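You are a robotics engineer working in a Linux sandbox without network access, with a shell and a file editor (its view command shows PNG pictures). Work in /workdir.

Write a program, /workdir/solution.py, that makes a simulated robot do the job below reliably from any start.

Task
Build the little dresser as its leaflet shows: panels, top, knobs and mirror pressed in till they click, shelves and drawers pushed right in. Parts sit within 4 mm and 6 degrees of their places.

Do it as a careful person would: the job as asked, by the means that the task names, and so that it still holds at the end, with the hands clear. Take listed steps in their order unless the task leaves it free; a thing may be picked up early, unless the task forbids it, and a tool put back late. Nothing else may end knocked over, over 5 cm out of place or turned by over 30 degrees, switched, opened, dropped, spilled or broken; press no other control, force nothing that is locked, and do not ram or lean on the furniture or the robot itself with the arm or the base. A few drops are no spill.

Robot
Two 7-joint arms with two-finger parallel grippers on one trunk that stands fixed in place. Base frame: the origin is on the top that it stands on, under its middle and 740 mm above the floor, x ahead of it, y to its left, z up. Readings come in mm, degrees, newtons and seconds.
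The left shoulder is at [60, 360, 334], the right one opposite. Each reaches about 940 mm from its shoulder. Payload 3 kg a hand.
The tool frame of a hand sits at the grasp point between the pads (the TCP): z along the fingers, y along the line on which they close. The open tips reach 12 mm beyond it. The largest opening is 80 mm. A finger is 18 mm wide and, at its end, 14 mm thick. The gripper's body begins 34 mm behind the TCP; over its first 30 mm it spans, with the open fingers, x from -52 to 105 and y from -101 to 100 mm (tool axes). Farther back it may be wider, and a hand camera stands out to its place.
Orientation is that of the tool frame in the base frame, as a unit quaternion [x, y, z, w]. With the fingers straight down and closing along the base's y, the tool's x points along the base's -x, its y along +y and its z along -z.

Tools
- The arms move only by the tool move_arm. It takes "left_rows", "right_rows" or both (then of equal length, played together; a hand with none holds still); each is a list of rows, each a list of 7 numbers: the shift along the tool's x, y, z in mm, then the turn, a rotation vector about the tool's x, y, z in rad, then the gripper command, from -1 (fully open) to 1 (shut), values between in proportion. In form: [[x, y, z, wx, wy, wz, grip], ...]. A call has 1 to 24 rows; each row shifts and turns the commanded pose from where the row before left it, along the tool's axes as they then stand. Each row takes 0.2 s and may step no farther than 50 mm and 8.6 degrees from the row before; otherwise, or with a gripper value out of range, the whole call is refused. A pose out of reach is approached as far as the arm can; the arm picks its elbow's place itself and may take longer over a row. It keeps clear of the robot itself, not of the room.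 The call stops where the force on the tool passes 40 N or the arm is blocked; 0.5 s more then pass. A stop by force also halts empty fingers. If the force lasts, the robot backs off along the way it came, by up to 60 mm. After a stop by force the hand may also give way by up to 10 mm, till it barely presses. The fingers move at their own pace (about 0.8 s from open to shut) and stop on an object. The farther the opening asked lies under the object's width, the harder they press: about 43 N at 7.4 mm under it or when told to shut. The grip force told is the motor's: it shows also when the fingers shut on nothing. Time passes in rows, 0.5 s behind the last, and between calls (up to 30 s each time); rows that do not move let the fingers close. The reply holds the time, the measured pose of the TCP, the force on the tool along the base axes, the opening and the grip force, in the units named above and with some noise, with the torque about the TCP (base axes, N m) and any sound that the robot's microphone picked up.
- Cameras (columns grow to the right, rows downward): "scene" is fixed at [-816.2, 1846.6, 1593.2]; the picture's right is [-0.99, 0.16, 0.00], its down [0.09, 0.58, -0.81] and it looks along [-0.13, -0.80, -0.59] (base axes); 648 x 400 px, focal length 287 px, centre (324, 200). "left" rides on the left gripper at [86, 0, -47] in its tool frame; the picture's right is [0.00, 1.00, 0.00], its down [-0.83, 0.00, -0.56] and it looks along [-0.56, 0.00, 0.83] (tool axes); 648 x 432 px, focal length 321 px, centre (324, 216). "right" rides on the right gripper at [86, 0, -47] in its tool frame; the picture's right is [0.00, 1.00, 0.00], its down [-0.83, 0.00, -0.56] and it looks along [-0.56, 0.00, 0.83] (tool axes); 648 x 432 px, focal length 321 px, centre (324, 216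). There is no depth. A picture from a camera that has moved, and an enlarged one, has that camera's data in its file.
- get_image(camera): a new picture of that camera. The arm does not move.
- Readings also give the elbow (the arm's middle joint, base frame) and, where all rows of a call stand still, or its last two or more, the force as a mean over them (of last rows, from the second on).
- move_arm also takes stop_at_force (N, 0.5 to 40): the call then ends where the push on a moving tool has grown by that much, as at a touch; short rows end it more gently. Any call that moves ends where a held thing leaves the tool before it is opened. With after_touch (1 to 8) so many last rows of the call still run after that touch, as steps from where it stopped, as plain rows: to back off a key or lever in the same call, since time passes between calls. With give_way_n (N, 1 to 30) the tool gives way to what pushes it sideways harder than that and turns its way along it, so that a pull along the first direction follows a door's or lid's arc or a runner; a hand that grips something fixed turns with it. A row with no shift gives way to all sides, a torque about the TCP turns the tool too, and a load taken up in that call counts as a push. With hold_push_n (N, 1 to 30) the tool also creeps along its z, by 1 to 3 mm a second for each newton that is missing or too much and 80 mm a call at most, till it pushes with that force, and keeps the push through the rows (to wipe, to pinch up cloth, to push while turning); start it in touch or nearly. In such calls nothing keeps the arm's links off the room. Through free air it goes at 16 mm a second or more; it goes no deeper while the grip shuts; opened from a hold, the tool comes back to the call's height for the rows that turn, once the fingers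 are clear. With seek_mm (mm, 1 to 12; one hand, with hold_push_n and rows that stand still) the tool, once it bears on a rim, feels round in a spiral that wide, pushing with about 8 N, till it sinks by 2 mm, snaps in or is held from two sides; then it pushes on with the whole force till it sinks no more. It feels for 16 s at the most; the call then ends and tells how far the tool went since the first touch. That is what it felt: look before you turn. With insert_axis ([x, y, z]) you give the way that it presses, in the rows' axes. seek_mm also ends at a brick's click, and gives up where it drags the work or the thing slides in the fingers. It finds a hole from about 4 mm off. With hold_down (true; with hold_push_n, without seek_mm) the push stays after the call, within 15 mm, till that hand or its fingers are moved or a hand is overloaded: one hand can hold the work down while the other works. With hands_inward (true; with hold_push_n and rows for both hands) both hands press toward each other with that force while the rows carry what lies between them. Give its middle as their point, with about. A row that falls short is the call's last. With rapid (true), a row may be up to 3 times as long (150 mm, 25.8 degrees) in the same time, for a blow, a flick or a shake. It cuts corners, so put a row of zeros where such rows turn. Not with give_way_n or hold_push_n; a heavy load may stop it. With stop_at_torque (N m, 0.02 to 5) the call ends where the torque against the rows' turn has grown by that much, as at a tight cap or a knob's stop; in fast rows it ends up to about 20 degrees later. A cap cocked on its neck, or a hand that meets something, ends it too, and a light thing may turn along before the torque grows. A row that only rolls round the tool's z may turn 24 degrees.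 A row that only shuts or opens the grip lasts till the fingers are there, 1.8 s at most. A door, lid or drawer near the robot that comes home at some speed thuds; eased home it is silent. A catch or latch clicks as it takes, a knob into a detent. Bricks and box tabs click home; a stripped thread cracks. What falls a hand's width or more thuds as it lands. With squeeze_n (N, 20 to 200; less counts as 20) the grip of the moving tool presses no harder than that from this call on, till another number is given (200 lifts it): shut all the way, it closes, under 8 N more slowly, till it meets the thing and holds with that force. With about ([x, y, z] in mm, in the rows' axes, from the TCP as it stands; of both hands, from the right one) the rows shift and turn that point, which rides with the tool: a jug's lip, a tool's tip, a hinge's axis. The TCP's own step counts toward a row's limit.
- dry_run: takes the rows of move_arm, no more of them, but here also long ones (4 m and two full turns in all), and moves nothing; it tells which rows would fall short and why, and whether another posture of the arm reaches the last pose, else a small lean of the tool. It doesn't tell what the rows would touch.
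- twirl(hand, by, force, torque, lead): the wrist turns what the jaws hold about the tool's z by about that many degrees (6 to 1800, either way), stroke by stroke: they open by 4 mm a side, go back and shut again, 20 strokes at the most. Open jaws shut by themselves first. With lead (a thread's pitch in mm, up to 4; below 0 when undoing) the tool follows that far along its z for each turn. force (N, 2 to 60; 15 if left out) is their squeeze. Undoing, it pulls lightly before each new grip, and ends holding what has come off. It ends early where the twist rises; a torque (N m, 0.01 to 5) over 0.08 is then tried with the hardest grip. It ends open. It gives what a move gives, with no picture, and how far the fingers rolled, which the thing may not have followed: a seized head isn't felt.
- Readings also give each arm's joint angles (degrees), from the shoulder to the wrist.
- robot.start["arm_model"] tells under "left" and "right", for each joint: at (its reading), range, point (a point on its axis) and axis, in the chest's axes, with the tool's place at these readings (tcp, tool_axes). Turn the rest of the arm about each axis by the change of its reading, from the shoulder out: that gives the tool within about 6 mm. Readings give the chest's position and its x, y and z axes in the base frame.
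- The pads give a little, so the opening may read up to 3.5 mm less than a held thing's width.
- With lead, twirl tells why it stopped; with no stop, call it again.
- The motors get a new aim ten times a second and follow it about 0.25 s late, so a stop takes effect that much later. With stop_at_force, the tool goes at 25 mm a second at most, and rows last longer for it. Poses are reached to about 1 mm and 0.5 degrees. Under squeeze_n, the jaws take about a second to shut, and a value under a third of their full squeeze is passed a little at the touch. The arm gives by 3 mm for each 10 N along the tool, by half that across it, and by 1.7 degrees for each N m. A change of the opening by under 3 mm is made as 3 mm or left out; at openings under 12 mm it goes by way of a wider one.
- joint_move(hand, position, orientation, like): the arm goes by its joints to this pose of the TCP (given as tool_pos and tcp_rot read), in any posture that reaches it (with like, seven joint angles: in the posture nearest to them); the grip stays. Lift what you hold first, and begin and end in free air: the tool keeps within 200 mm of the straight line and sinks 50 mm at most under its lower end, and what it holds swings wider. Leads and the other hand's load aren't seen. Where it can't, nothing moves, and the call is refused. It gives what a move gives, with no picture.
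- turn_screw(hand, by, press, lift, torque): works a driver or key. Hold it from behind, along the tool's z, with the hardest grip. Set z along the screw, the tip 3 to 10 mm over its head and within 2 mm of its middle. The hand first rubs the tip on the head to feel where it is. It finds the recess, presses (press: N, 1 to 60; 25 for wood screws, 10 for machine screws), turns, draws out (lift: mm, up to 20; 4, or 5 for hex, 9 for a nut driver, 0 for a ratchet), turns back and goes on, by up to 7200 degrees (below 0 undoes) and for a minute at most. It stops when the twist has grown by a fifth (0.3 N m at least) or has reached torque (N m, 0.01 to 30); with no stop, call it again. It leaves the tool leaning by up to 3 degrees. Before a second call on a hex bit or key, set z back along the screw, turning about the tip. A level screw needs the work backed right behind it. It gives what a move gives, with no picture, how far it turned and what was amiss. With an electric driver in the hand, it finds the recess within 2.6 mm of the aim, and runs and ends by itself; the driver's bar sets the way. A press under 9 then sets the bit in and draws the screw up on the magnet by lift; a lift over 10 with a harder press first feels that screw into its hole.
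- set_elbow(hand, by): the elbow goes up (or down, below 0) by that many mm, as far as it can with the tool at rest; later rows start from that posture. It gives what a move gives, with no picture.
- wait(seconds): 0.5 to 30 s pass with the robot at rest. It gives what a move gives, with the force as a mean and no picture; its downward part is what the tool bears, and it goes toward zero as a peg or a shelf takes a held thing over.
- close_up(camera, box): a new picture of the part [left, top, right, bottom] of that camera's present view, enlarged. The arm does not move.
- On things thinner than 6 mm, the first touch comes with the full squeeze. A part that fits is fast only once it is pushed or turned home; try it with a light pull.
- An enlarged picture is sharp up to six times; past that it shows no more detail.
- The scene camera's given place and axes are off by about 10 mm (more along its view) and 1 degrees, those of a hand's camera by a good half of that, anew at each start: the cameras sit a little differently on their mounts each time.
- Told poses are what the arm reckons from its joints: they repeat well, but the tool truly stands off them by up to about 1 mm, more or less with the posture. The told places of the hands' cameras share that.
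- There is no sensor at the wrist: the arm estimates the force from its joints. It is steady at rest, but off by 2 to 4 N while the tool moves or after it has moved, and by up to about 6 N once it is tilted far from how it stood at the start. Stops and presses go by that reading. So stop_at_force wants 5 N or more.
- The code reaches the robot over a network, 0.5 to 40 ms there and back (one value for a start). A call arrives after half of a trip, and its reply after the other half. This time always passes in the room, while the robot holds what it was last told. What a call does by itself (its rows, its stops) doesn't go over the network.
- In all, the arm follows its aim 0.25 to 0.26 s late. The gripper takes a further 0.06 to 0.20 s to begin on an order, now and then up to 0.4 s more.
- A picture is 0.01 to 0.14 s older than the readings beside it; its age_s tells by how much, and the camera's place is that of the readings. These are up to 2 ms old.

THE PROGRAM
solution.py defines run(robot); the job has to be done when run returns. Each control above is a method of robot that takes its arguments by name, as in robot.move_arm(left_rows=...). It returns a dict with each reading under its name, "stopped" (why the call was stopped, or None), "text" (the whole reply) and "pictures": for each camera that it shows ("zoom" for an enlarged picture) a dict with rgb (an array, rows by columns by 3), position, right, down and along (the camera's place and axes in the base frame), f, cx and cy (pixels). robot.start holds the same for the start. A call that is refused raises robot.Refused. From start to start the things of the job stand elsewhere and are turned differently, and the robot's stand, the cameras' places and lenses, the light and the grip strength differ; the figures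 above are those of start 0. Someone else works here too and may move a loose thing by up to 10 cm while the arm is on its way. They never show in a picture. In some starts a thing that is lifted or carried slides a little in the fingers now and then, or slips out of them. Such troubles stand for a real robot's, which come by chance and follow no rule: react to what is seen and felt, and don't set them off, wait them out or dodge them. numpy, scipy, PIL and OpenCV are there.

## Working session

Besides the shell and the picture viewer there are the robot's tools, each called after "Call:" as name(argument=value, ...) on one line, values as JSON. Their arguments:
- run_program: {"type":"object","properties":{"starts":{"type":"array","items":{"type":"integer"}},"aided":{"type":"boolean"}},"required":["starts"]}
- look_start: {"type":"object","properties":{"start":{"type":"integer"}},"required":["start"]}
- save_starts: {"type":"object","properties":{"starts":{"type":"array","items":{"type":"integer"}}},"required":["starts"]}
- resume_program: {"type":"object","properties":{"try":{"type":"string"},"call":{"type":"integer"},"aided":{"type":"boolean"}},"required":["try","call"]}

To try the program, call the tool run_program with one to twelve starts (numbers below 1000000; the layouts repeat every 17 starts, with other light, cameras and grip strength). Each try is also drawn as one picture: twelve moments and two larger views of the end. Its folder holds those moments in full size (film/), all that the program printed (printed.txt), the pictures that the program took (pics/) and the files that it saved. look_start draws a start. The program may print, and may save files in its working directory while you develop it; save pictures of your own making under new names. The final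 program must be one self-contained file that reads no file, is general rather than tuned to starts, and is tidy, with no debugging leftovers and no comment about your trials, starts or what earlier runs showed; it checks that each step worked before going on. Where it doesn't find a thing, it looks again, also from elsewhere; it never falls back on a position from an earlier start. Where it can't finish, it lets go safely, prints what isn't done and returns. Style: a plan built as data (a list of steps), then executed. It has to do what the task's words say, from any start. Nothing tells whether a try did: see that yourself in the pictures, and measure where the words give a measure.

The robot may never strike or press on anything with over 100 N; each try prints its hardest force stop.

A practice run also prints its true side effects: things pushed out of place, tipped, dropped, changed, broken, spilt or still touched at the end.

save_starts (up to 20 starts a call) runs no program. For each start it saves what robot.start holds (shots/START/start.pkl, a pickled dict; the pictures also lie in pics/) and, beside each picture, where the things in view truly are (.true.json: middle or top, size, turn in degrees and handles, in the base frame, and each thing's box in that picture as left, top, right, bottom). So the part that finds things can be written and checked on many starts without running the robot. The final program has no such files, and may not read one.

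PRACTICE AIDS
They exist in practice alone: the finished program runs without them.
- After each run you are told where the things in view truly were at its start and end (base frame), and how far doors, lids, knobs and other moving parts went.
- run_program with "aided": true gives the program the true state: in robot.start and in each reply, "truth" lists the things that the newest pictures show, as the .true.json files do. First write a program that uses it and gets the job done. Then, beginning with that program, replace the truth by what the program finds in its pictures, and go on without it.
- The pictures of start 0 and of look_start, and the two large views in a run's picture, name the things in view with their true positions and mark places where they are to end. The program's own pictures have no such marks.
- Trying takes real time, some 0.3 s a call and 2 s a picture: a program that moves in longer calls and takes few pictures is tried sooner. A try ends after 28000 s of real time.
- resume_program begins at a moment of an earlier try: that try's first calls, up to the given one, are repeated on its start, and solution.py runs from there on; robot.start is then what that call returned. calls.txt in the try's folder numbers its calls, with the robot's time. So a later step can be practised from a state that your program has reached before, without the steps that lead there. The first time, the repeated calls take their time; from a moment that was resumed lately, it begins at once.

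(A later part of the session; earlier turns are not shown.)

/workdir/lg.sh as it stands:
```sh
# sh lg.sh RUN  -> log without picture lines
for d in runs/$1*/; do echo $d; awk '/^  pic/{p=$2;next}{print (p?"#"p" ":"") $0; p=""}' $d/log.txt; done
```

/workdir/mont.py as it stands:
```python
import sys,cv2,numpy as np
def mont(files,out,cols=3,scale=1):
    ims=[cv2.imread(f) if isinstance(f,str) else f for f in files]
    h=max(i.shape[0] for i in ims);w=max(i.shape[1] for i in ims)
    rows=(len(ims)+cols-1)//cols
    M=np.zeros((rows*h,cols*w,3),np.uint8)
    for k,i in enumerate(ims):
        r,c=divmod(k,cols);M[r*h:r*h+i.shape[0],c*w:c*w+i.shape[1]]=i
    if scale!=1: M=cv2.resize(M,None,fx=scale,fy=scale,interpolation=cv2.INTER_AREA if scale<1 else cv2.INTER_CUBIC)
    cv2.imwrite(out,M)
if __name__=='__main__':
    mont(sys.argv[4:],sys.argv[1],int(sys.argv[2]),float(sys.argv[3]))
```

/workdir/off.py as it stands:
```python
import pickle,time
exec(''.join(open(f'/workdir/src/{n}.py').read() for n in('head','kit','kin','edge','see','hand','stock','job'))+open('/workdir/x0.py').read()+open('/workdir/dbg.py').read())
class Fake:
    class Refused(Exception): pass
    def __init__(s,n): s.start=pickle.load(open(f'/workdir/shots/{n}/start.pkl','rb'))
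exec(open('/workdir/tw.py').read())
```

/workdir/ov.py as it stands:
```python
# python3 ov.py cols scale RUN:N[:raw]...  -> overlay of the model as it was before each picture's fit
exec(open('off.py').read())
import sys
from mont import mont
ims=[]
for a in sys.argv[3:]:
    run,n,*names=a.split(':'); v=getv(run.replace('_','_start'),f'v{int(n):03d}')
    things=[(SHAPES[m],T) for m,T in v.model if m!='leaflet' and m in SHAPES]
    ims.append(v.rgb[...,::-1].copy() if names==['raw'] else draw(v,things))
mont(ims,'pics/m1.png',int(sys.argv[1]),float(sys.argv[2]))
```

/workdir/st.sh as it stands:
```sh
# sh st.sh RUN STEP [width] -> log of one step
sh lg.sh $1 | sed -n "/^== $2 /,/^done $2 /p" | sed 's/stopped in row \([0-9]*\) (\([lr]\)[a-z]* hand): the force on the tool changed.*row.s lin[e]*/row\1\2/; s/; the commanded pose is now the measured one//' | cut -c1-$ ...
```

View /workdir/pics/m1.png

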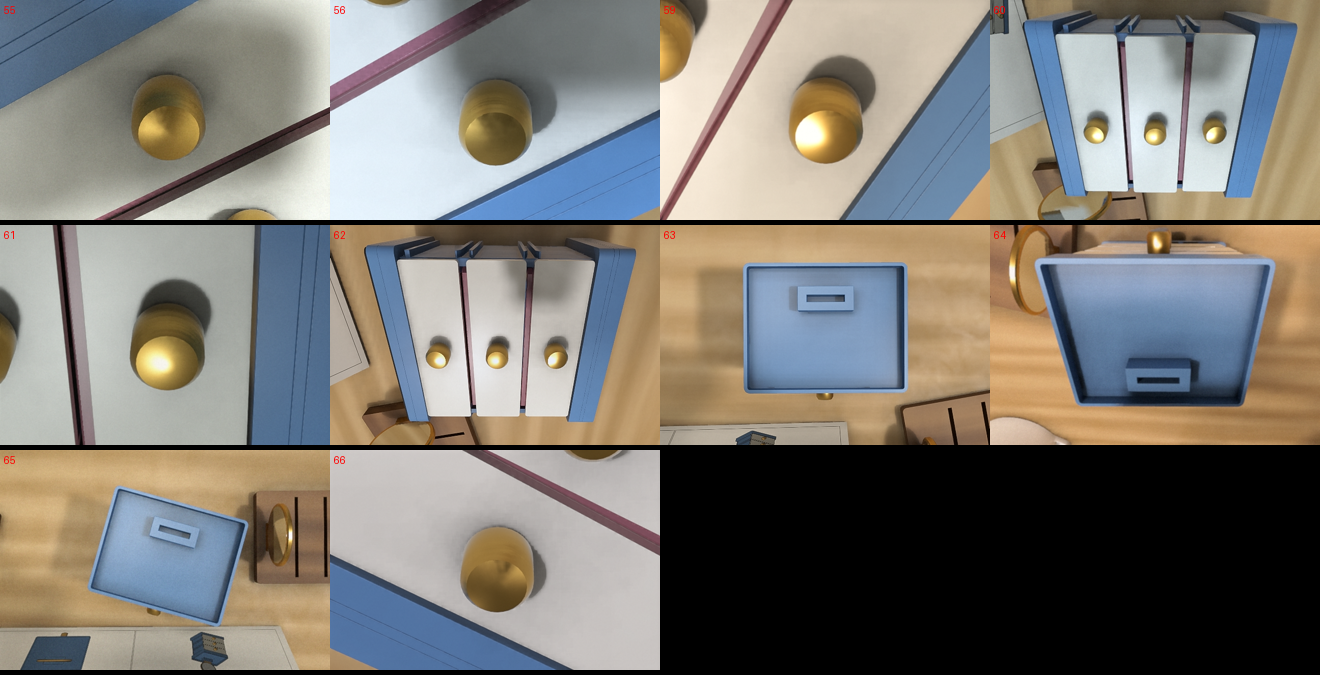

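Call:
run_program(starts=[67,68,69,70,71,72,73,74,75,76,77,78])

```text
start 67: the program ran to its end; ended at 1309 s after 1079 calls; force stops 0; side effects: none; picture: runs/079_start67/film.png
truly, at the start (base frame, mm): dresser plinth middle [398.0, 364.0, 9.0], turned 48.0 degrees; slide-in shelf middle [520.0, 578.0, 49.0], turned 9.0 degrees; slide-in shelf middle [527.0, 538.0, 49.0], turned 9.0 degrees; little drawer middle [196.0, 232.0, 19.0], turned -145.0 degrees; little drawer middle [354.0, 188.0, 19.0], turned 177.0 degrees; back panel middle [500.0, 700.0, 80.0], turned 9.0 degrees; side panel middle [507.0, 659.0, 80.0], turned -81.0 degrees; side panel middle [513.0, 619.0, 80.0], turned -81.0 degrees; dresser top middle [219.0, 574.0, 14.0], turned -9.0 degrees; round mirror middle [534.0, 498.0, 57.0], turned 9.0 degrees; dish divider middle [265.0, 795.0, 35.0], turned -180.0 degrees; brush cup middle [155.0, 807.0, 23.0], turned -90.0 degrees; dish divider middle [265.0, 835.0, 35.0], turned -180.0 degrees; dish divider middle [265.0, 875.0, 35.0], turned -180.0 degrees; brush cup middle [80.0, 807.0, 23.0], turned -90.0 degrees; dresser leaflet middle [627.0, 229.0, 133.0], turned -87.0 degrees
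truly, at the end (base frame, mm): dresser plinth middle [221.0, 661.0, 9.0], turned -120.0 degrees; little drawer middle [214.0, 665.0, 79.0], turned -120.0 degrees; little drawer middle [214.0, 664.0, 121.0], turned -120.0 degrees; little drawer middle [215.0, 665.0, 37.0], turned -120.0 degrees; side panel middle [189.0, 611.0, 79.0], turned 60.0 degrees; side panel middle [247.0, 713.0, 79.0], turned 60.0 degrees; dresser top middle [221.0, 661.0, 154.0], turned -120.0 degrees; round mirror middle [241.0, 649.0, 206.0], turned 60.0 degrees

start 68: the program ran to its end; ended at 1244 s after 1034 calls; force stops 0; side effects: none; picture: runs/079_start68/film.png
truly, at the start (base frame, mm): dresser plinth middle [429.0, 23.0, 9.0], turned 161.0 degrees; slide-in shelf middle [532.0, 281.0, 49.0], turned 1.0 degrees; slide-in shelf middle [533.0, 240.0, 49.0], turned 1.0 degrees; little drawer middle [414.0, -116.0, 19.0], turned -180.0 degrees; little drawer middle [226.0, -234.0, 19.0], turned -146.0 degrees; back panel middle [531.0, 404.0, 80.0], turned 1.0 degrees; side panel middle [531.0, 363.0, 80.0], turned -89.0 degrees; side panel middle [532.0, 322.0, 80.0], turned -89.0 degrees; dresser top middle [257.0, 295.0, 14.0], turned 28.0 degrees; drawer knob middle [505.0, -196.0, 8.0], turned -91.0 degrees; round mirror middle [534.0, 199.0, 57.0], turned 1.0 degrees; dresser leaflet middle [646.0, -58.0, 133.0], turned -90.0 degrees; panel block middle [532.0, 302.0, 10.0], turned -89.0 degrees; knob block middle [425.0, -219.0, 9.0], turned -72.0 degrees; dish divider middle [265.0, 495.0, 35.0], turned -180.0 degrees; dish divider middle [265.0, 535.0, 35.0], turned -180.0 degrees
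truly, at the end (base frame, mm): dresser plinth middle [484.0, 27.0, 54.0], turned 75.0 degrees; little drawer middle [376.0, 55.0, 62.0], turned 75.0 degrees; little drawer middle [416.0, 46.0, 62.0], turned 76.0 degrees; little drawer middle [454.0, 35.0, 62.0], turned 75.0 degrees; side panel middle [432.0, 102.0, 57.0], turned 75.0 degrees; dresser top middle [343.0, 64.0, 54.0], turned 75.0 degrees; drawer knob middle [416.0, 46.0, 109.0], turned -2.0 degrees; drawer knob middle [454.0, 35.0, 109.0], turned -20.0 degrees; drawer knob middle [531.0, -195.0, 8.0], turned 0.0 degrees; round mirror middle [533.0, 199.0, 57.0], turned 1.0 degrees
push drawer 3 in: the right arm does not get there
press knob 3 in: the knob is not where it was
press knob 3 in: the knob is nowhere to be seen
press knob 3 in: the knob is nowhere to be seen
press knob 3 in: the knob is nowhere to be seen
press knob 3 in: the knob is nowhere to be seen
FAILED 14

start 69: the program ran to its end; ended at 1195 s after 1011 calls; force stops 0; side effects: none; picture: runs/079_start69/film.png
truly, at the start (base frame, mm): dresser plinth middle [408.0, 27.0, 9.0], turned -28.0 degrees; slide-in shelf middle [530.0, 276.0, 49.0], turned -13.0 degrees; slide-in shelf middle [520.0, 236.0, 49.0], turned -13.0 degrees; little drawer middle [226.0, -44.0, 19.0], turned 151.0 degrees; little drawer middle [420.0, -149.0, 19.0], turned 171.0 degrees; little drawer middle [216.0, -211.0, 19.0], turned 163.0 degrees; back panel middle [558.0, 395.0, 80.0], turned -13.0 degrees; side panel middle [549.0, 356.0, 80.0], turned -103.0 degrees; side panel middle [539.0, 316.0, 80.0], turned -103.0 degrees; dresser top middle [362.0, 309.0, 14.0], turned 87.0 degrees; drawer knob middle [523.0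, -260.0, 8.0], turned 110.0 degrees; round mirror middle [511.0, 196.0, 57.0], turned -13.0 degrees; dresser leaflet middle [644.0, -65.0, 133.0], turned -90.0 degrees; knob block middle [427.0, -241.0, 9.0], turned -89.0 degrees; panel block middle [535.0, 296.0, 10.0], turned -103.0 degrees; dish divider middle [265.0, 495.0, 35.0], turned -180.0 degrees
truly, at the end (base frame, mm): dresser plinth middle [440.0, 40.0, 9.0], turned -90.0 degrees; little drawer middle [432.0, 40.0, 121.0], turned -90.0 degrees; little drawer middle [433.0, 41.0, 79.0], turned -90.0 degrees; little drawer middle [432.0, 40.0, 37.0], turned -90.0 degrees; back panel middle [484.0, 40.0, 79.0], turned -90.0 degrees; side panel middle [437.0, -19.0, 79.0], turned 90.0 degrees; dresser top middle [440.0, 40.0, 154.0], turned -90.0 degrees; drawer knob middle [385.0, 41.0, 121.0], turned -90.0 degrees; round mirror middle [464.0, 40.0, 206.0], turned -90.0 degrees
push drawer 1 in: the left hand did not get where it should
push drawer 1 in: the drawer is not where it was
push drawer 2 in: the left hand did not get where it should
push drawer 2 in: the drawer is not where it was
press the mirror in: no grip gets the mirror to its place

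start 70: the program ran to its end; ended at 1048 s after 824 calls; force stops 0; side effects: none; picture: runs/079_start70/film.png
truly, at the start (base frame, mm): dresser plinth middle [301.0, 79.0, 9.0], turned 1.0 degrees; slide-in shelf middle [512.0, 288.0, 49.0], turned 19.0 degrees; slide-in shelf middle [526.0, 249.0, 49.0], turned 19.0 degrees; little drawer middle [268.0, -94.0, 19.0], turned 154.0 degrees; little drawer middle [430.0, -75.0, 19.0], turned 177.0 degrees; little drawer middle [237.0, -247.0, 19.0], turned 170.0 degrees; back panel middle [472.0, 404.0, 80.0], turned 19.0 degrees; side panel middle [485.0, 365.0, 80.0], turned -71.0 degrees; side panel middle [499.0, 327.0, 80.0], turned -71.0 degrees; dresser top middle [302.0, 274.0, 14.0], turned 79.0 degrees; drawer knob middle [467.0, -235.0, 8.0], turned 145.0 degrees; round mirror middle [539.0, 211.0, 57.0], turned 19.0 degrees; dresser leaflet middle [620.0, -88.0, 133.0], turned -91.0 degrees; panel block middle [505.0, 307.0, 10.0], turned -71.0 degrees; knob block middle [422.0, -205.0, 9.0], turned -83.0 degrees; dish divider middle [265.0, 495.0, 35.0], turned -180.0 degrees
truly, at the end (base frame, mm): dresser plinth middle [407.0, 118.0, 54.0], turned 90.0 degrees; slide-in shelf middle [357.0, 119.0, 57.0], turned 90.0 degrees; little drawer middle [375.0, 119.0, 62.0], turned 89.0 degrees; little drawer middle [294.0, 119.0, 62.0], turned 89.0 degrees; little drawer middle [337.0, 119.0, 62.0], turned 90.0 degrees; side panel middle [337.0, 60.0, 57.0], turned -90.0 degrees; dresser top middle [261.0, 120.0, 54.0], turned 90.0 degrees; drawer knob middle [375.0, 119.0, 109.0], turned -19.0 degrees; round mirror middle [539.0, 211.0, 57.0], turned 19.0 degrees
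press knob 1 in: the left arm was stopped on its way
press knob 1 in: the knob is not where it was
press knob 2 in: no grip gets the knob to its place
press knob 2 in: no grip gets the knob to its place
press knob 2 in: no grip gets the knob to its place
press knob 2 in: no grip gets the knob to its place
FAILED 13

start 71: the program ran to its end; ended at 1224 s after 1001 calls; force stops 0; side effects: none; picture: runs/079_start71/film.png
truly, at the start (base frame, mm): dresser plinth middle [233.0, 89.0, 9.0], turned -98.0 degrees; slide-in shelf middle [446.0, 232.0, 49.0], turned -4.0 degrees; slide-in shelf middle [443.0, 191.0, 49.0], turned -4.0 degrees; little drawer middle [200.0, -77.0, 19.0], turned -175.0 degrees; little drawer middle [442.0, -46.0, 19.0], turned 166.0 degrees; little drawer middle [210.0, -226.0, 19.0], turned -152.0 degrees; back panel middle [455.0, 355.0, 80.0], turned -4.0 degrees; side panel middle [452.0, 314.0, 80.0], turned -94.0 degrees; side panel middle [449.0, 273.0, 80.0], turned -94.0 degrees; dresser top middle [278.0, 278.0, 14.0], turned -78.0 degrees; round mirror middle [440.0, 150.0, 57.0], turned -4.0 degrees; dresser leaflet middle [641.0, -52.0, 133.0], turned -89.0 degrees; knob block middle [430.0, -230.0, 9.0], turned -90.0 degrees; panel block middle [447.0, 252.0, 10.0], turned -94.0 degrees; dish divider middle [265.0, 495.0, 35.0], turned -180.0 degrees; dish divider middle [265.0, 535.0, 35.0], turned -180.0 degrees
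truly, at the end (base frame, mm): dresser plinth middle [333.0, 60.0, 9.0], turned 75.0 degrees; slide-in shelf middle [335.0, 60.0, 58.0], turned 75.0 degrees; little drawer middle [340.0, 58.0, 121.0], turned 75.0 degrees; little drawer middle [341.0, 59.0, 79.0], turned 75.0 degrees; little drawer middle [340.0, 58.0, 37.0], turned 75.0 degrees; back panel middle [290.0, 72.0, 79.0], turned 75.0 degrees; side panel middle [351.0, 117.0, 79.0], turned 75.0 degrees; side panel middle [320.0, 3.0, 79.0], turned -105.0 degrees; dresser top middle [333.0, 60.0, 154.0], turned 75.0 degrees; drawer knob middle [386.0, 46.0, 37.0], turned -105.0 degrees; drawer knob middle [387.0, 46.0, 121.0], turned -105.0 degrees; drawer knob middle [387.0, 47.0, 79.0], turned 75.0 degrees; round mirror middle [310.0, 67.0, 206.0], turned 75.0 degrees
stand the dresser where there is room: the rows must be a list of 1 to 24 entries
push drawer 1 in: the left arm does not get there

start 72: the program ran to its end; ended at 1163 s after 922 calls; force stops 0; side effects: none; picture: runs/079_start72/film.png
truly, at the start (base frame, mm): dresser plinth middle [341.0, 461.0, 9.0], turned 151.0 degrees; slide-in shelf middle [498.0, 671.0, 49.0], turned -8.0 degrees; slide-in shelf middle [492.0, 630.0, 49.0], turned -8.0 degrees; little drawer middle [236.0, 303.0, 19.0], turned 180.0 degrees; little drawer middle [445.0, 301.0, 19.0], turned 179.0 degrees; little drawer middle [284.0, 149.0, 19.0], turned -179.0 degrees; back panel middle [514.0, 793.0, 80.0], turned -8.0 degrees; side panel middle [509.0, 752.0, 80.0], turned -98.0 degrees; side panel middle [503.0, 712.0, 80.0], turned -98.0 degrees; dresser top middle [183.0, 661.0, 14.0], turned -104.0 degrees; drawer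 knob middle [451.0, 125.0, 8.0], turned -118.0 degrees; drawer knob middle [512.0, 85.0, 8.0], turned 35.0 degrees; round mirror middle [487.0, 590.0, 57.0], turned -8.0 degrees; white corner tray middle [469.0, -40.0, 15.0], turned -90.0 degrees; dish divider middle [265.0, 895.0, 35.0], turned -180.0 degrees; knob block middle [434.0, 176.0, 9.0], turned -90.0 degrees
truly, at the end (base frame, mm): dresser plinth middle [178.0, 790.0, 54.0], turned -105.0 degrees; little drawer middle [246.0, 773.0, 62.0], turned -105.0 degrees; little drawer middle [286.0, 762.0, 62.0], turned -105.0 degrees; little drawer middle [209.0, 782.0, 62.0], turned -105.0 degrees; back panel middle [245.0, 773.0, 10.0], turned -105.0 degrees; side panel middle [230.0, 716.0, 57.0], turned -105.0 degrees; side panel middle [260.0, 830.0, 57.0], turned 75.0 degrees; dresser top middle [318.0, 754.0, 54.0], turned -105.0 degrees; drawer knob middle [209.0, 782.0, 109.0], turned 15.0 degrees; drawer knob middle [235.0, 779.0, 114.0], turned -105.0 degrees; round mirror middle [486.0, 589.0, 57.0], turned -8.0 degrees
press knob 2 in: the knob has slid in the fingers
press knob 2 in: no grip gets the knob to its place
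press knob 2 in: the knob is not where it was
press knob 2 in: the knob has slid in the fingers
press knob 2 in: no grip gets the knob to its place
press knob 2 in: no grip gets the knob to its place
press knob 2 in: no grip gets the knob to its place
FAILED 13

start 73: the program ran to its end; ended at 1502 s after 1229 calls; force stops 0; side effects: none; picture: runs/079_start73/film.png
truly, at the start (base frame, mm): dresser plinth middle [319.0, 146.0, 9.0], turned -29.0 degrees; slide-in shelf middle [460.0, 395.0, 49.0], turned 29.0 degrees; slide-in shelf middle [480.0, 359.0, 49.0], turned 29.0 degrees; little drawer middle [262.0, -20.0, 19.0], turned 178.0 degrees; little drawer middle [423.0, 1.0, 19.0], turned -176.0 degrees; back panel middle [401.0, 503.0, 80.0], turned 29.0 degrees; side panel middle [421.0, 467.0, 80.0], turned -61.0 degrees; side panel middle [440.0, 431.0, 80.0], turned -61.0 degrees; dresser top middle [233.0, 455.0, 14.0], turned 167.0 degrees; drawer knob middle [480.0, -130.0, 20.0], turned -90.0 degrees; round mirror middle [499.0, 323.0, 57.0], turned 29.0 degrees; dresser leaflet middle [622.0, 15.0, 133.0], turned -88.0 degrees; dish divider middle [265.0, 595.0, 35.0], turned -180.0 degrees; panel block middle [450.0, 413.0, 10.0], turned -61.0 degrees; dish divider middle [265.0, 635.0, 35.0], turned -180.0 degrees; dish divider middle [265.0, 675.0, 35.0], turned -180.0 degrees
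truly, at the end (base frame, mm): dresser plinth middle [386.0, 139.0, 9.0], turned 89.0 degrees; little drawer middle [394.0, 139.0, 121.0], turned 89.0 degrees; little drawer middle [394.0, 139.0, 37.0], turned 89.0 degrees; little drawer middle [394.0, 139.0, 79.0], turned 89.0 degrees; back panel middle [342.0, 140.0, 79.0], turned 89.0 degrees; side panel middle [390.0, 198.0, 79.0], turned -91.0 degrees; side panel middle [388.0, 80.0, 79.0], turned -91.0 degrees; dresser top middle [386.0, 139.0, 154.0], turned 89.0 degrees; drawer knob middle [442.0, 138.0, 79.0], turned -91.0 degrees; drawer knob middle [442.0, 138.0, 121.0], turned -91.0 degrees; drawer knob middle [442.0, 139.0, 37.0], turned -91.0 degrees; round mirror middle [362.0, 140.0, 206.0], turned -91.0 degrees
press the top on: the top does not come down on the table
push drawer 2 in: the right hand did not get where it should
push drawer 2 in: the drawer is not where it was
REDO

start 74: the program ran to its end; ended at 1350 s after 1086 calls; force stops 0; side effects: none; picture: runs/079_start74/film.png
truly, at the start (base frame, mm): dresser plinth middle [295.0, 139.0, 9.0], turned -120.0 degrees; slide-in shelf middle [495.0, 375.0, 49.0], turned -1.0 degrees; slide-in shelf middle [495.0, 334.0, 49.0], turned -1.0 degrees; little drawer middle [250.0, -20.0, 19.0], turned 177.0 degrees; little drawer middle [425.0, -14.0, 19.0], turned -180.0 degrees; little drawer middle [256.0, -163.0, 19.0], turned 174.0 degrees; back panel middle [497.0, 498.0, 80.0], turned -1.0 degrees; side panel middle [497.0, 457.0, 80.0], turned -91.0 degrees; side panel middle [496.0, 416.0, 80.0], turned -91.0 degrees; dresser top middle [265.0, 412.0, 14.0], turned 26.0 degrees; drawer knob middle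 [462.0, -166.0, 20.0], turned -126.0 degrees; round mirror middle [494.0, 293.0, 57.0], turned -1.0 degrees; dresser leaflet middle [626.0, 30.0, 133.0], turned -90.0 degrees; dish divider middle [265.0, 595.0, 35.0], turned -180.0 degrees; dish divider middle [265.0, 635.0, 35.0], turned -180.0 degrees; panel block middle [496.0, 396.0, 10.0], turned -91.0 degrees
truly, at the end (base frame, mm): dresser plinth middle [366.0, 138.0, 9.0], turned 90.0 degrees; slide-in shelf middle [369.0, 138.0, 100.0], turned -90.0 degrees; little drawer middle [375.0, 137.0, 121.0], turned 90.0 degrees; little drawer middle [374.0, 138.0, 79.0], turned 90.0 degrees; little drawer middle [374.0, 139.0, 37.0], turned 90.0 degrees; back panel middle [322.0, 138.0, 79.0], turned 90.0 degrees; side panel middle [369.0, 79.0, 79.0], turned 90.0 degrees; side panel middle [369.0, 197.0, 79.0], turned 89.0 degrees; dresser top middle [366.0, 138.0, 154.0], turned 90.0 degrees; round mirror middle [342.0, 138.0, 206.0], turned -90.0 degrees
press the right side in: the left hand did not get where it should
press the right side in: the side is not where it was
press the top on: the top is not between the fingers
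press the top on: the top is not where it was
REDO

start 75: the program ran to its end; ended at 1316 s after 1051 calls; force stops 0; side effects: none; picture: runs/079_start75/film.png
truly, at the start (base frame, mm): dresser plinth middle [238.0, 114.0, 9.0], turned 44.0 degrees; slide-in shelf middle [441.0, 237.0, 49.0], turned -3.0 degrees; slide-in shelf middle [439.0, 196.0, 49.0], turned -3.0 degrees; little drawer middle [420.0, -116.0, 19.0], turned -178.0 degrees; back panel middle [447.0, 360.0, 80.0], turned -3.0 degrees; side panel middle [445.0, 319.0, 80.0], turned -93.0 degrees; side panel middle [443.0, 278.0, 80.0], turned -93.0 degrees; dresser top middle [233.0, 328.0, 14.0], turned -71.0 degrees; drawer knob middle [446.0, -243.0, 20.0], turned -92.0 degrees; drawer knob middle [477.0, -292.0, 8.0], turned -1.0 degrees; round mirror middle [437.0, 155.0, 57.0], turned -3.0 degrees; dresser leaflet middle [646.0, -77.0, 133.0], turned -91.0 degrees; knob block middle [446.0, -243.0, 9.0], turned -92.0 degrees; panel block middle [442.0, 258.0, 10.0], turned -93.0 degrees; dish divider middle [265.0, 495.0, 35.0], turned -180.0 degrees; carousel leaflet middle [458.0, 750.0, 133.0], turned -90.0 degrees
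truly, at the end (base frame, mm): dresser plinth middle [420.0, -1.0, 9.0], turned 121.0 degrees; slide-in shelf middle [422.0, 1.0, 58.0], turned -59.0 degrees; little drawer middle [427.0, 2.0, 37.0], turned 121.0 degrees; little drawer middle [426.0, 4.0, 121.0], turned 120.0 degrees; little drawer middle [427.0, 3.0, 79.0], turned 120.0 degrees; back panel middle [382.0, -23.0, 79.0], turned -59.0 degrees; side panel middle [393.0, 51.0, 79.0], turned -60.0 degrees; side panel middle [452.0, -50.0, 79.0], turned 120.0 degrees; dresser top middle [420.0, -1.0, 154.0], turned 120.0 degrees; drawer knob middle [468.0, 27.0, 37.0], turned -60.0 degrees; drawer knob middle [468.0, 27.0, 79.0], turned -59.0 degrees; drawer knob middle [467.0, 28.0, 121.0], turned -60.0 degrees; round mirror middle [399.0, -13.0, 206.0], turned -60.0 degrees
push drawer 2 in: the drawer is not between the fingers
push drawer 2 in: the drawer is not where it was
push drawer 3 in: the left arm was stopped on its way
push drawer 3 in: the drawer is not where it was
press the mirror in: no grip gets the mirror to its place

start 76: the program ran to its end; ended at 1530 s after 1195 calls; force stops 0; side effects: none; picture: runs/079_start76/film.png
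truly, at the start (base frame, mm): dresser plinth middle [373.0, 94.0, 9.0], turned 28.0 degrees; slide-in shelf middle [465.0, 300.0, 49.0], turned 15.0 degrees; slide-in shelf middle [476.0, 260.0, 49.0], turned 15.0 degrees; little drawer middle [264.0, -89.0, 19.0], turned 149.0 degrees; little drawer middle [436.0, -121.0, 19.0], turned 177.0 degrees; little drawer middle [229.0, -240.0, 19.0], turned -157.0 degrees; back panel middle [434.0, 419.0, 80.0], turned 15.0 degrees; side panel middle [445.0, 379.0, 80.0], turned -75.0 degrees; side panel middle [455.0, 340.0, 80.0], turned -75.0 degrees; dresser top middle [262.0, 284.0, 14.0], turned -22.0 degrees; drawer knob middle [475.0, -296.0, 8.0], turned 108.0 degrees; round mirror middle [486.0, 221.0, 57.0], turned 15.0 degrees; dresser leaflet middle [628.0, -66.0, 133.0], turned -89.0 degrees; panel block middle [460.0, 320.0, 10.0], turned -75.0 degrees; dish divider middle [265.0, 495.0, 35.0], turned -180.0 degrees; knob block middle [430.0, -230.0, 9.0], turned -90.0 degrees
truly, at the end (base frame, mm): dresser plinth middle [401.0, 41.0, 9.0], turned 75.0 degrees; slide-in shelf middle [403.0, 41.0, 100.0], turned 75.0 degrees; slide-in shelf middle [403.0, 41.0, 58.0], turned 75.0 degrees; little drawer middle [408.0, 39.0, 121.0], turned 75.0 degrees; little drawer middle [408.0, 40.0, 79.0], turned 75.0 degrees; little drawer middle [408.0, 40.0, 37.0], turned 75.0 degrees; back panel middle [358.0, 52.0, 79.0], turned 75.0 degrees; side panel middle [419.0, 97.0, 79.0], turned 76.0 degrees; side panel middle [389.0, -17.0, 79.0], turned -104.0 degrees; dresser top middle [401.0, 41.0, 154.0], turned 75.0 degrees; drawer knob middle [454.0, 28.0, 37.0], turned 75.0 degrees; drawer knob middle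 [454.0, 28.0, 79.0], turned -105.0 degrees; drawer knob middle [454.0, 27.0, 121.0], turned 75.0 degrees; round mirror middle [378.0, 47.0, 206.0], turned -105.0 degrees
press the top on: the top has slid in the fingers
push drawer 1 in: the left arm was stopped on its way
push drawer 1 in: the drawer is not where it was
push drawer 1 in: the right arm does not get there

start 77: the program ran to its end; ended at 1283 s after 1063 calls; force stops 0; side effects: dr block tipped; dr block was pushed out of place; dr block is still touched; picture: runs/079_start77/film.png
truly, at the start (base frame, mm): slide-in shelf middle [490.0, 270.0, 49.0], turned 6.0 degrees; slide-in shelf middle [494.0, 230.0, 49.0], turned 6.0 degrees; little drawer middle [263.0, -112.0, 19.0], turned 166.0 degrees; little drawer middle [415.0, -60.0, 19.0], turned 176.0 degrees; little drawer middle [238.0, -267.0, 19.0], turned 175.0 degrees; back panel middle [478.0, 393.0, 80.0], turned 6.0 degrees; side panel middle [482.0, 352.0, 80.0], turned -84.0 degrees; side panel middle [486.0, 311.0, 80.0], turned -84.0 degrees; dresser top middle [305.0, 320.0, 14.0], turned -27.0 degrees; drawer knob middle [444.0, -208.0, 8.0], turned 135.0 degrees; drawer knob middle [482.0, -201.0, 8.0], turned 120.0 degrees; round mirror middle [498.0, 189.0, 57.0], turned 6.0 degrees; dresser leaflet middle [627.0, -95.0, 133.0], turned -88.0 degrees; panel block middle [488.0, 291.0, 10.0], turned -84.0 degrees; knob block middle [427.0, -244.0, 9.0], turned -88.0 degrees; dish divider middle [265.0, 495.0, 35.0], turned -180.0 degrees
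truly, at the end (base frame, mm): dresser plinth middle [339.0, 101.0, 9.0], turned 90.0 degrees; back panel middle [295.0, 100.0, 79.0], turned 90.0 degrees; side panel middle [342.0, 160.0, 79.0], turned 90.0 degrees; side panel middle [342.0, 42.0, 79.0], turned -90.0 degrees; dresser top middle [339.0, 101.0, 154.0], turned 90.0 degrees; round mirror middle [315.0, 100.0, 206.0], turned -89.0 degrees; knob block middle [271.0, 362.0, 742.0], turned 17.0 degrees
stand the dresser where there is room: the plinth is not where it was
press knob 2 in: no grip gets the knob to its place
put back what was in the way: the knob block has slid in the fingers
put back what was in the way: the knob block has slid in the fingers
put back what was in the way: the knob block has slid in the fingers

start 78: the program ran to its end; ended at 1171 s after 995 calls; force stops 0; side effects: none; picture: runs/079_start78/film.png
truly, at the start (base frame, mm): dresser plinth middle [393.0, 31.0, 9.0], turned -24.0 degrees; slide-in shelf middle [493.0, 295.0, 49.0], turned -6.0 degrees; slide-in shelf middle [488.0, 254.0, 49.0], turned -6.0 degrees; little drawer middle [194.0, -7.0, 19.0], turned -171.0 degrees; little drawer middle [411.0, -113.0, 19.0], turned -179.0 degrees; little drawer middle [199.0, -208.0, 19.0], turned 149.0 degrees; back panel middle [506.0, 417.0, 80.0], turned -6.0 degrees; side panel middle [502.0, 377.0, 80.0], turned -96.0 degrees; side panel middle [497.0, 336.0, 80.0], turned -96.0 degrees; dresser top middle [305.0, 214.0, 14.0], turned 17.0 degrees; round mirror middle [484.0, 214.0, 57.0], turned -6.0 degrees; dresser leaflet middle [623.0, -62.0, 133.0], turned -92.0 degrees; panel block middle [495.0, 316.0, 10.0], turned -96.0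 degrees; knob block middle [420.0, -212.0, 9.0], turned -86.0 degrees; dish divider middle [265.0, 495.0, 35.0], turned -180.0 degrees; dish divider middle [265.0, 535.0, 35.0], turned -180.0 degrees
truly, at the end (base frame, mm): dresser plinth middle [413.0, 42.0, 9.0], turned 75.0 degrees; slide-in shelf middle [416.0, 42.0, 100.0], turned 75.0 degrees; slide-in shelf middle [416.0, 42.0, 58.0], turned -105.0 degrees; little drawer middle [421.0, 40.0, 121.0], turned 75.0 degrees; little drawer middle [421.0, 40.0, 79.0], turned 75.0 degrees; little drawer middle [420.0, 40.0, 37.0], turned 75.0 degrees; back panel middle [370.0, 54.0, 79.0], turned 75.0 degrees; side panel middle [401.0, -15.0, 79.0], turned -105.0 degrees; side panel middle [431.0, 99.0, 79.0], turned -105.0 degrees; dresser top middle [413.0, 42.0, 154.0], turned 75.0 degrees; drawer knob middle [467.0, 28.0, 79.0], turned 75.0 degrees; drawer knob middle [466.0, 27.0, 37.0], turned -105.0 degrees; drawer knob middle [468.0, 27.0, 121.0], turned -105.0 degrees; round mirror middle [390.0, 48.0, 206.0], turned -104.0 degrees
```

```bash
cd /workdir && sh st.sh 079_start68 14 170 | grep -v STOP | head -30; echo; sh st.sh 079_start70 12 170 | grep -v "STOP\|press" | head -20;  sh st.sh 079_start70 13 170 | head; echo; sh st.sh 079_start72 13 170 | grep -v "STOP\|  press" | head -50
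```

```text
== 14 press knob 3 in
carry knob right 11.49 [4.8 6.5 2.7 15.7 -119.3 119.3] [444.0 -140.0 8.0 69.3 -69.3 -69.3]
#96 measure knob 0.24 [7.3 -0.3 0.0 -0.0 -0.0 1.0]
TROUBLE the knob is not where it was
#100 again knob [530.5 -200.2 0.0] 4 0.43 -7.05 [530.2 -199.6 4.8 66.4 129.3 -56.8]
#106 again knob [406.7 -204.8 0.0] 4 0.00 0.00 [388.5 -231.0 8.0 79.3 -50.5 -50.5]
#108 TROUBLE the knob is nowhere to be seen
#112 again knob [531.3 -199.8 0.0] 4 0.47 5.86 [530.7 -199.5 10.8 -163.4 -44.6 -4.6]
#117 TROUBLE the knob is nowhere to be seen
#121 again knob [530.9 -199.9 0.0] 4 0.44 -3.23 [529.4 -194.5 10.8 121.1 13.8 8.8]
#126 TROUBLE the knob is nowhere to be seen
#130 again knob [530.3 -200.0 0.0] 4 0.40 -13.79 [530.3 -195.4 6.5 46.7 30.2 -58.9]
#135 TROUBLE the knob is nowhere to be seen
done 14 False clock 1239.70 cpu 71.65

carry knob left 5.79 [0.0 0.0 14.2 180.0 0.0 0.0] False
#82 measure knob block 0.73 [-0.0 0.1 -0.0 0.0 -0.0 0.1]
adjust knob 0.79 [0.6 -0.7 -0.1 0.0 0.1 0.0]
grip knob left 14.90 [0.0 -0.1 0.7 -0.2 0.1 -0.1]
TROUBLE the left arm was stopped on its way
LOST knob 0.00 ['heard: snap', 'heard: thud']
TROUBLE the knob is not where it was
#86 again knob [508.1 132.4 0.0] 4 0.70 91.74 [509.1 128.2 9.7 -11.4 -108.0 -89.9]
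carry knob left 9.44 [-5.0 6.5 4.0 90.0 0.0 0.0] [376.1 -59.0 8.0 75.7 58.1 58.1]
#87 measure knob 0.72 [0.1 0.5 0.1 -0.0 0.0 -0.3]
grip knob left 21.80 [-0.6 -0.2 0.4 -0.4 -0.1 0.1]
set down [-0.1 0.3 -0.1 -0.1 0.0 0.1]
#88 knob now 0.76 [-1.8 -0.0 1.1 0.0 0.1 0.0]
measure knob 0.77 [0.0 0.0 0.1 0.0 0.0 -0.0]
carry knob left 6.00 [0.0 7.9 13.0 96.2 96.2 -46.9] False
#89 measure knob 0.73 [0.1 -0.1 0.0 -0.0 -0.0 -0.6]
grip knob left 14.90 [0.2 0.3 0.1 0.0 -0.1 -0.0]
shows plinth 186
#90 measure plinth 0.81 [-0.8 -0.4 0.2 0.0 -0.0 -0.4]
#91 in hand knob 0.82 [-0.0 0.1 -0.0 -0.1 0.0 0.0]
== 13 press knob 2 in
TROUBLE no grip gets the knob to its place
TROUBLE no grip gets the knob to its place
TROUBLE no grip gets the knob to its place
TROUBLE no grip gets the knob to its place
done 13 False clock 1013.60 cpu 173.95

== 13 press knob 2 in
carry knob right 8.91 [0.0 6.5 4.0 69.3 69.3 -69.3] [276.5 138.0 8.0 52.4 90.7 90.7]
#89 measure knob 0.78 [0.9 1.9 0.0 -0.0 0.0 0.5]
grip knob right 14.80 [-0.4 0.1 0.1 -0.0 -0.2 -0.0]
set down [-0.0 0.0 0.0 -0.1 0.3 -0.1]
#90 knob now 0.83 [-2.6 -0.0 0.1 0.0 -0.1 -0.0]
measure knob 0.83 [0.0 0.0 -0.0 0.0 -0.0 -0.0]
carry knob left 9.43 [0.0 7.9 12.3 90.7 90.7 -52.4] False
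#91 measure knob 0.78 [-1.7 -0.7 0.0 0.0 -0.0 0.1]
grip knob left 14.80 [-0.4 -0.4 0.2 -0.1 -0.2 0.0]
shows plinth 149
#92 measure plinth 0.94 [0.5 0.7 -0.1 0.1 0.1 -0.8]
#93 in hand knob 0.83 [0.9 -0.1 -1.8 0.0 -0.0 -0.0]
#94 in hand knob 0.45 [0.0 0.0 0.0 -0.0 -0.3 0.0]
TROUBLE the knob has slid in the fingers
TROUBLE no grip gets the knob to its place
carry knob left 5.01 [0.1 5.5 12.4 90.6 90.6 -52.4] [61.6 777.1 6.1 20.6 -76.5 -132.2]
set down [0.0 1.9 2.0 -0.1 -0.0 0.2]
TROUBLE the knob is not where it was
#98 again knob [52.7 787.1 0.0] 4 0.63 64.14 [58.6 780.6 5.6 30.7 -110.9 -108.8]
carry knob right 11.53 [0.0 6.5 4.0 52.4 90.7 -90.7] [482.8 97.2 8.0 41.8 -100.8 -100.8]
#99 measure knob 0.84 [1.2 2.5 0.1 0.0 -0.0 -0.3]
grip knob right 17.60 [-0.1 -0.3 0.6 0.5 -0.1 -0.4]
set down [-0.6 0.2 -0.2 -0.1 -0.1 0.1]
#100 knob now 0.88 [-0.4 -0.0 -0.0 0.0 -0.0 -0.0]
measure knob 0.89 [-0.0 0.0 -0.1 0.0 0.0 0.0]
carry knob left 8.06 [0.0 7.9 12.3 90.7 90.7 -52.4] False
#101 measure knob 0.75 [-0.5 -0.7 0.0 -0.0 -0.0 0.2]
grip knob left 14.80 [-0.7 0.3 0.2 0.0 -0.1 0.5]
shows plinth 149
#102 measure plinth 0.94 [-0.4 0.4 0.2 0.0 0.0 0.1]
#103 in hand knob 0.78 [1.7 -0.1 -1.0 0.1 -0.0 -0.1]
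#104 in hand knob 0.43 [0.0 0.0 0.1 -0.0 -0.1 0.0]
TROUBLE the knob has slid in the fingers
TROUBLE no grip gets the knob to its place
TROUBLE no grip gets the knob to its place
TROUBLE no grip gets the knob to its place
done 13 False clock 1144.60 cpu 32.48
```

```bash
cd /workdir && sh st.sh 079_start77 13 170 | grep -v "STOP\|  press" | head -14; sh st.sh 079_start77 15 170 | head -40;  sh st.sh 079_start77 5 170 | head -14; sh st.sh 079_start71 5 170 | head
```

```text
== 13 press knob 2 in
TROUBLE no grip gets the knob to its place
carry knob block left 5.12 [0.0 25.0 17.0 -127.3 127.3 0.0] [427.5 -280.3 0.0 0.0 0.0 91.5]
#95 measure knob block 0.90 [0.6 1.9 -0.0 0.0 0.0 0.2]
grip knob block left 39.50 [-0.4 0.1 -0.2 -0.2 -0.1 -0.1]
#96 in hand knob block 0.92 [0.0 -0.2 0.4 0.1 0.1 0.2]
set down [-0.1 0.6 -0.2 -0.3 -0.2 -0.2]
#97 measure knob block 0.92 [-0.3 -0.2 -0.1 0.0 0.0 -0.3]
carry knob left 5.71 [0.0 7.9 13.0 96.2 96.2 -46.9] False
#98 measure knob 0.80 [-0.0 1.2 -0.0 0.0 -0.0 -0.1]
grip knob left 14.80 [0.6 -0.4 1.0 0.1 0.1 -0.3]
shows plinth 122
#99 measure plinth 0.88 [-0.1 1.7 0.2 0.0 0.0 0.3]
#100 in hand knob 0.81 [-0.3 -0.2 -0.5 0.1 0.1 -0.1]
== 15 put back what was in the way
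carry knob block left 7.55 [0.0 50.0 17.0 119.3 -119.3 15.7] [426.6 -244.3 0.0 0.0 0.0 91.5]
#110 measure knob block 0.80 [0.1 -0.0 -0.0 -0.0 0.0 -0.1]
grip knob block left 39.80 [-0.0 -0.3 0.1 -0.3 0.2 0.3]
#112 in hand knob block 0.54 [-0.5 -0.0 12.0 -0.1 -0.2 0.2]
TROUBLE the knob block has slid in the fingers
#113 in hand knob block 0.81 [-4.0 -0.1 -0.8 -0.0 0.4 0.2]
carry knob block left 1.32 [-0.1 48.6 28.8 119.7 -118.9 15.7] [426.6 -244.3 0.0 0.0 0.0 91.5]
#114 in hand knob block 0.82 [0.5 -0.0 2.6 0.0 -12.3 -0.0]
TROUBLE the knob block has slid in the fingers
#115 in hand knob block 0.83 [0.6 -0.0 -0.0 0.0 -0.5 0.0]
carry knob block left 1.52 [-0.2 50.8 30.6 112.2 -111.4 27.6] [426.6 -244.3 0.0 0.0 0.0 91.5]
#116 in hand knob block 0.79 [0.4 -0.0 0.0 0.0 -13.4 -0.1]
TROUBLE the knob block has slid in the fingers
#117 in hand knob block 0.82 [0.2 -0.0 -0.2 0.0 -0.4 0.0]
done 15 True clock 1171.50 cpu 1.72
== 5 stand the dresser where there is room
carry plinth right 6.84 [-0.0 24.0 168.0 -127.3 127.3 0.0] [340.0 100.0 0.0 0.0 0.0 90.0]
#41 measure plinth 0.81 [0.3 0.8 0.2 -0.0 -0.0 0.1]
grip plinth right 46.00 [-0.3 -0.0 0.4 0.0 -0.2 -0.2]
  STOP 339.20 stopped in row 13 (right hand): the held thing left the tool 20 [55.5 7.5 8.0 134.0 -1.6 38.5 -50.7] [288.8 100.8 180.5 152.2 -96.2 0.0] [-1.6 -1.4 0.4]
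LOST plinth 0.00 ['heard: snap', 'heard: snap']
TROUBLE the plinth is not where it was
#45 again plinth [280.3 69.4 0.0] 4 0.82 587.48 [285.3 72.2 0.0 0.0 0.1 2.2]
carry plinth right 7.69 [-0.0 24.0 168.0 -127.3 127.3 0.0] [340.0 100.0 0.0 0.0 0.0 90.0]
#46 measure plinth 0.83 [-0.4 -0.0 0.2 -0.1 -0.0 -0.1]
grip plinth right 46.00 [-0.1 -0.2 0.3 -0.2 -0.1 0.0]
#47 in hand plinth 0.77 [-0.2 0.4 -0.4 0.4 -0.1 -0.1]
  STOP 417.00 row5r 10 [40.7 11.5 20.2 131.5 -6.7 38.5 -114.3] [315.7 100.1 168.0 179.4 0.0 -0.2] [-1.2 1.2 -1.3]
set down [-0.6 0.9 0.7 0.2 0.1 0.1]
== 5 stand the dresser where there is room
carry plinth right 9.42 [0.0 24.0 168.0 -127.3 127.3 0.0] [340.0 60.0 0.0 0.0 0.0 75.0]
TROUBLE the rows must be a list of 1 to 24 entries
carry plinth right 9.50 [0.0 24.0 168.0 -127.3 -127.3 -0.0] [340.0 60.0 0.0 0.0 0.0 75.0]
#43 measure plinth 0.87 [0.4 0.5 0.3 0.0 0.1 -0.0]
grip plinth right 45.90 [-0.2 0.1 0.1 0.1 0.2 0.1]
#44 in hand plinth 0.78 [-0.3 0.1 -0.1 -0.1 0.0 -0.0]
  STOP 366.60 row5r 10 [50.2 6.7 8.7 137.4 -1.6 36.5 75.2] [316.3 66.3 168.4 -23.7 -178.2 0.5] [-1.6 0.9 -1.9]
set down [-0.8 0.5 0.6 0.0 0.3 -0.1]
#45 measure plinth 0.82 [-0.3 -0.2 0.2 -0.0 -0.0 -0.2]
```

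```bash
cd /workdir && python3 ov.py 3 0.66 079_68:96 079_68:98:raw 079_68:99:raw 079_72:93 079_72:94 079_72:104
```

```text
(no output)
```

View /workdir/pics/m1.png

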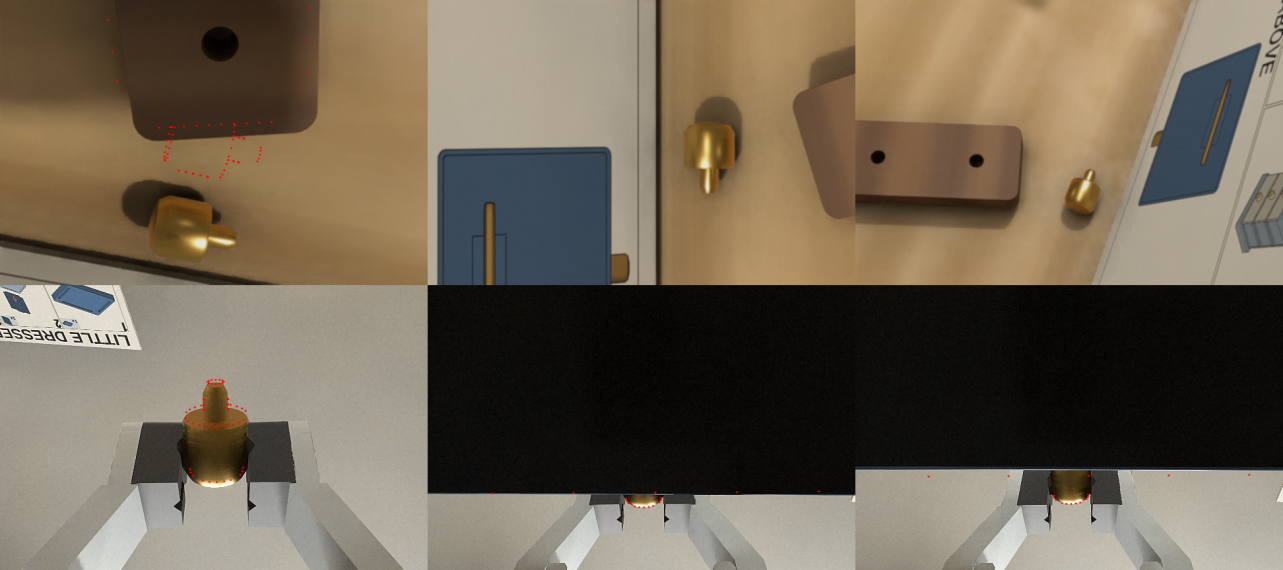

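```bash
cd /workdir && sed -n 1,156p src/hand.py
```

```text
# ---------------------------------------------------------------- moving a hand

def skin_balls(bodies, spacing, radius=0.0):
    points = np.vstack([np.empty((0, 3))] + [apply(T, shape.skin(spacing)) for shape, T in bodies])
    points = points[np.unique(np.rint(1.5 * points / spacing), axis=0, return_index=True)[1]] if radius else points
    return np.c_[points, np.full(len(points), radius)]


class Hand:
    """One arm with its gripper and its camera."""

    def __init__(self, cell, name):
        self.cell, self.robot, self.room, self.name = cell, cell.robot, cell.room, name
        start = cell.reading
        self.arm = Arm(start["arm_model"][name], start["chest position"], start["chest axes"])
        self.aim, self.opening, self.mount = self.T, 80.0, np.eye(4)
        self.rest = np.radians([0, -50, 0, 92, 0, 110, 0])
        self.rng, self.barred, self.busy = np.random.default_rng(1), [], False
        picture = start["pictures"].get(name) or self.robot.get_image(camera=name)["pictures"][name]
        self.lens = View(picture, told_pose(picture))
        self.camera, self.tint = inv(self.T) @ self.lens.told, None

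    def read(self, key):
        return np.array(self.cell.reading[f"{self.name}_{key}"], float)

    @property
    def T(self):
        return pose(self.read("tool_pos"), Rot.from_quat(self.read("tcp_rot")).as_matrix())

    @property
    def q(self):
        return np.radians(self.read("joint angles"))

    @property
    def width(self):
        return float(self.read("grip_width"))

    @property
    def held(self):
        return next((thing for thing in self.room.things if thing.parent is self), None)

    @property
    def other(self):
        return next(hand for hand in self.cell.hands if hand is not self)

    # -- pictures

    def look(self, points=None, border=12.0):
        """A picture: the whole, or enlarged to show the points with a border (mm) round them."""
        size, eye, zoom = self.lens.size, self.T @ self.camera @ self.mount, 1.0
        if points is not None:
            pixels = self.lens.project(points, eye)
            pad = border * self.lens.f / np.linalg.norm(points - eye[:3, 3], axis=1).min()
            low, high = np.clip([pixels.min(0) - pad, pixels.max(0) + pad], 0, size)
            zoom = min(6.0, (size / np.maximum(high - low, 1)).min())
        if zoom < 1.15:
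            picture = self.robot.get_image(camera=self.name)["pictures"][self.name]
        else:
            extent = np.ceil(size[1] / zoom / 2) * np.array([2 * size[0] / size[1], 2])
            corner = np.clip((low + high - extent) // 2, 0, size - extent)
            picture = self.robot.close_up(camera=self.name, box=np.r_[corner, corner + extent].astype(int).tolist())["pictures"]["zoom"]
        told = told_pose(picture)
        told[:3, 3] = self.T[:3, 3] - told[:3, :3] @ inv(self.camera)[:3, 3]
        blinds = [(FINGER, hand.T @ turn("z", a) @ shift(y=hand.width / 2)) for a in (0, 180) for hand in (self, self.other)]
        return View(picture, told, self.mount, blinds + [(GRIPPER, self.other.T)], self.tint)

    def overlook(self, x, y, height):
        """Brings the camera over a place on the table, looking down. Tells whether it could."""
        options = []
        for yaw, aside in itertools.product((90, 270, 0, 180), (0, 0.25)):
            eye = shift(x, y) @ turn("z", yaw) @ turn("x", 180 + np.degrees(aside)) @ shift(z=-height)
            T = eye @ inv(self.camera)
            if len(options) < 2 and self.fits([T, T], self.opening, load=self.room.riders(self), margin=25) > 0:
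                options += [(cost + 8 * aside + (yaw % 180 == 0), q, T) for cost, q in self.postures([T], self.room.riders(self))[:1]]
        return self.take_up(options)

    def watch(self, target, bearings, slopes, beside=None):
        """Brings the camera to look at a point past the other arm, along one of these bearings and slopes. Tells whether it could."""
        options, load, neighbour = [], self.room.riders(self), self.neighbour(beside)
        for bearing, slope, roll in itertools.product(bearings, slopes, (0, 90, 270)):
            T = shift(*target) @ turn("z", bearing - 90) @ turn("x", -90 - slope) @ turn("z", roll) @ shift(z=-350) @ inv(self.camera)
            sight = np.c_[apply(T @ self.camera, np.outer(range(0, 280, 30), (0, 0, 1))), np.full(10, 20)]
            if len(options) < 3 and ball_gap(sight, neighbour) > 0 and self.fits([T, T], self.opening, load=load, margin=25) > 0:
                options += [(cost + len(options), q, T) for cost, q in self.postures([T], load, beside=beside)[:1]]
        return self.take_up(options)

    def take_up(self, options):
        """Goes to the cheapest of the options (cost, posture, pose) that it can. Tells whether there was one."""
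        for cost, q, T in sorted(options, key=lambda option: option[0]):
            with suppress(Unreachable):
                self.enter([T], [(cost, q)])
                return True
        return False

    # -- straight moves

    def rows(self, poses):
        steps = [inv(A) @ B for A, B in zip([self.aim] + poses, poses)]
        return [[*step[:3, 3].tolist(), *Rot.from_matrix(step[:3, :3]).as_rotvec().tolist(), 1 - self.opening / 40] for step in steps]

    def move(self, *poses, step=40.0, angle=8.0, **options):
        """Straight through the poses. Tells whether the way was free."""
        poses = trace([self.aim, *poses], step, angle)[1:]
        for k in range(0, len(poses), 24):
            reply = self.cell.call("move_arm", **{self.name + "_rows": self.rows(poses[k:k + 24])}, **options)
            self.aim = self.T if reply["stopped"] else poses[k:k + 24][-1]
            if reply["stopped"]:
                return False
        return True

    def glide(self, *poses, **options):
        """A move that has to get through."""
        if not self.move(*poses, **options) or np.linalg.norm((self.T - poses[-1])[:3, 3]) > 8:
            self.aim = self.T
            raise Trouble(f"the {self.name} hand did not get where it should")

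    def can_follow(self, poses):
        return "every row is in reach" in self.robot.dry_run(**{self.name + "_rows": self.rows(poses)})["text"]

    def settle(self, goal, tip=np.eye(4), tolerance=0.3):
        """Corrects the aim till the frame tip, which rides on the tool, reads as it should."""
        for _ in range(5):
            error = untwist(inv(self.T @ tip) @ goal @ tip)
            if np.abs(error).max() < tolerance:
                break
            self.move(self.aim @ tip @ twist(error) @ inv(tip), step=6)

    def open(self, opening, **options):
        self.opening = float(np.clip(opening, 0, 80))
        self.move(self.aim, **options)

    # -- clearance

    def body(self, q, load):
        """The balls round the arm, from the upper arm out, and those round the hand and its load."""
        T, *links = self.arm.links(q)
        return *links, placed(T, ROUGH_BALLS), placed(T, load)

    def elbow_room(self, q, load, neighbour):
        """For postures q, the least gap between the arm's own parts, and to the balls neighbour."""
        upper, lower, wrist, hand, load = self.body(q, load)
        end = np.concatenate([wrist, hand, load], 1)
        arm, fixed = np.concatenate([upper[:, 2:], lower, wrist, hand], 1), np.vstack([MAST, self.other.arm.column])
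        gaps = [ball_gap(np.concatenate([wrist, hand], 1), self.arm.column), ball_gap(end, upper), ball_gap(lower, self.arm.column) + 15,
                ball_gap(np.concatenate([hand[:, :-3], load], 1), lower) + 10, ball_gap(arm, fixed) - 12,
                ball_gap(load, np.vstack([fixed, self.arm.column])) + 20, ball_gap(np.concatenate([arm, load], 1), neighbour) - 30]
        return np.min(gaps, 0)

    def neighbour(self, q=None):
        """The balls round the other arm and its load, in a posture or else parked."""
        other = self.other
        balls = other.body((other.rest if q is None else q)[None], skin_balls(self.room.riders(other), 40, 15))
        return np.concatenate(balls, 1)[0]
```

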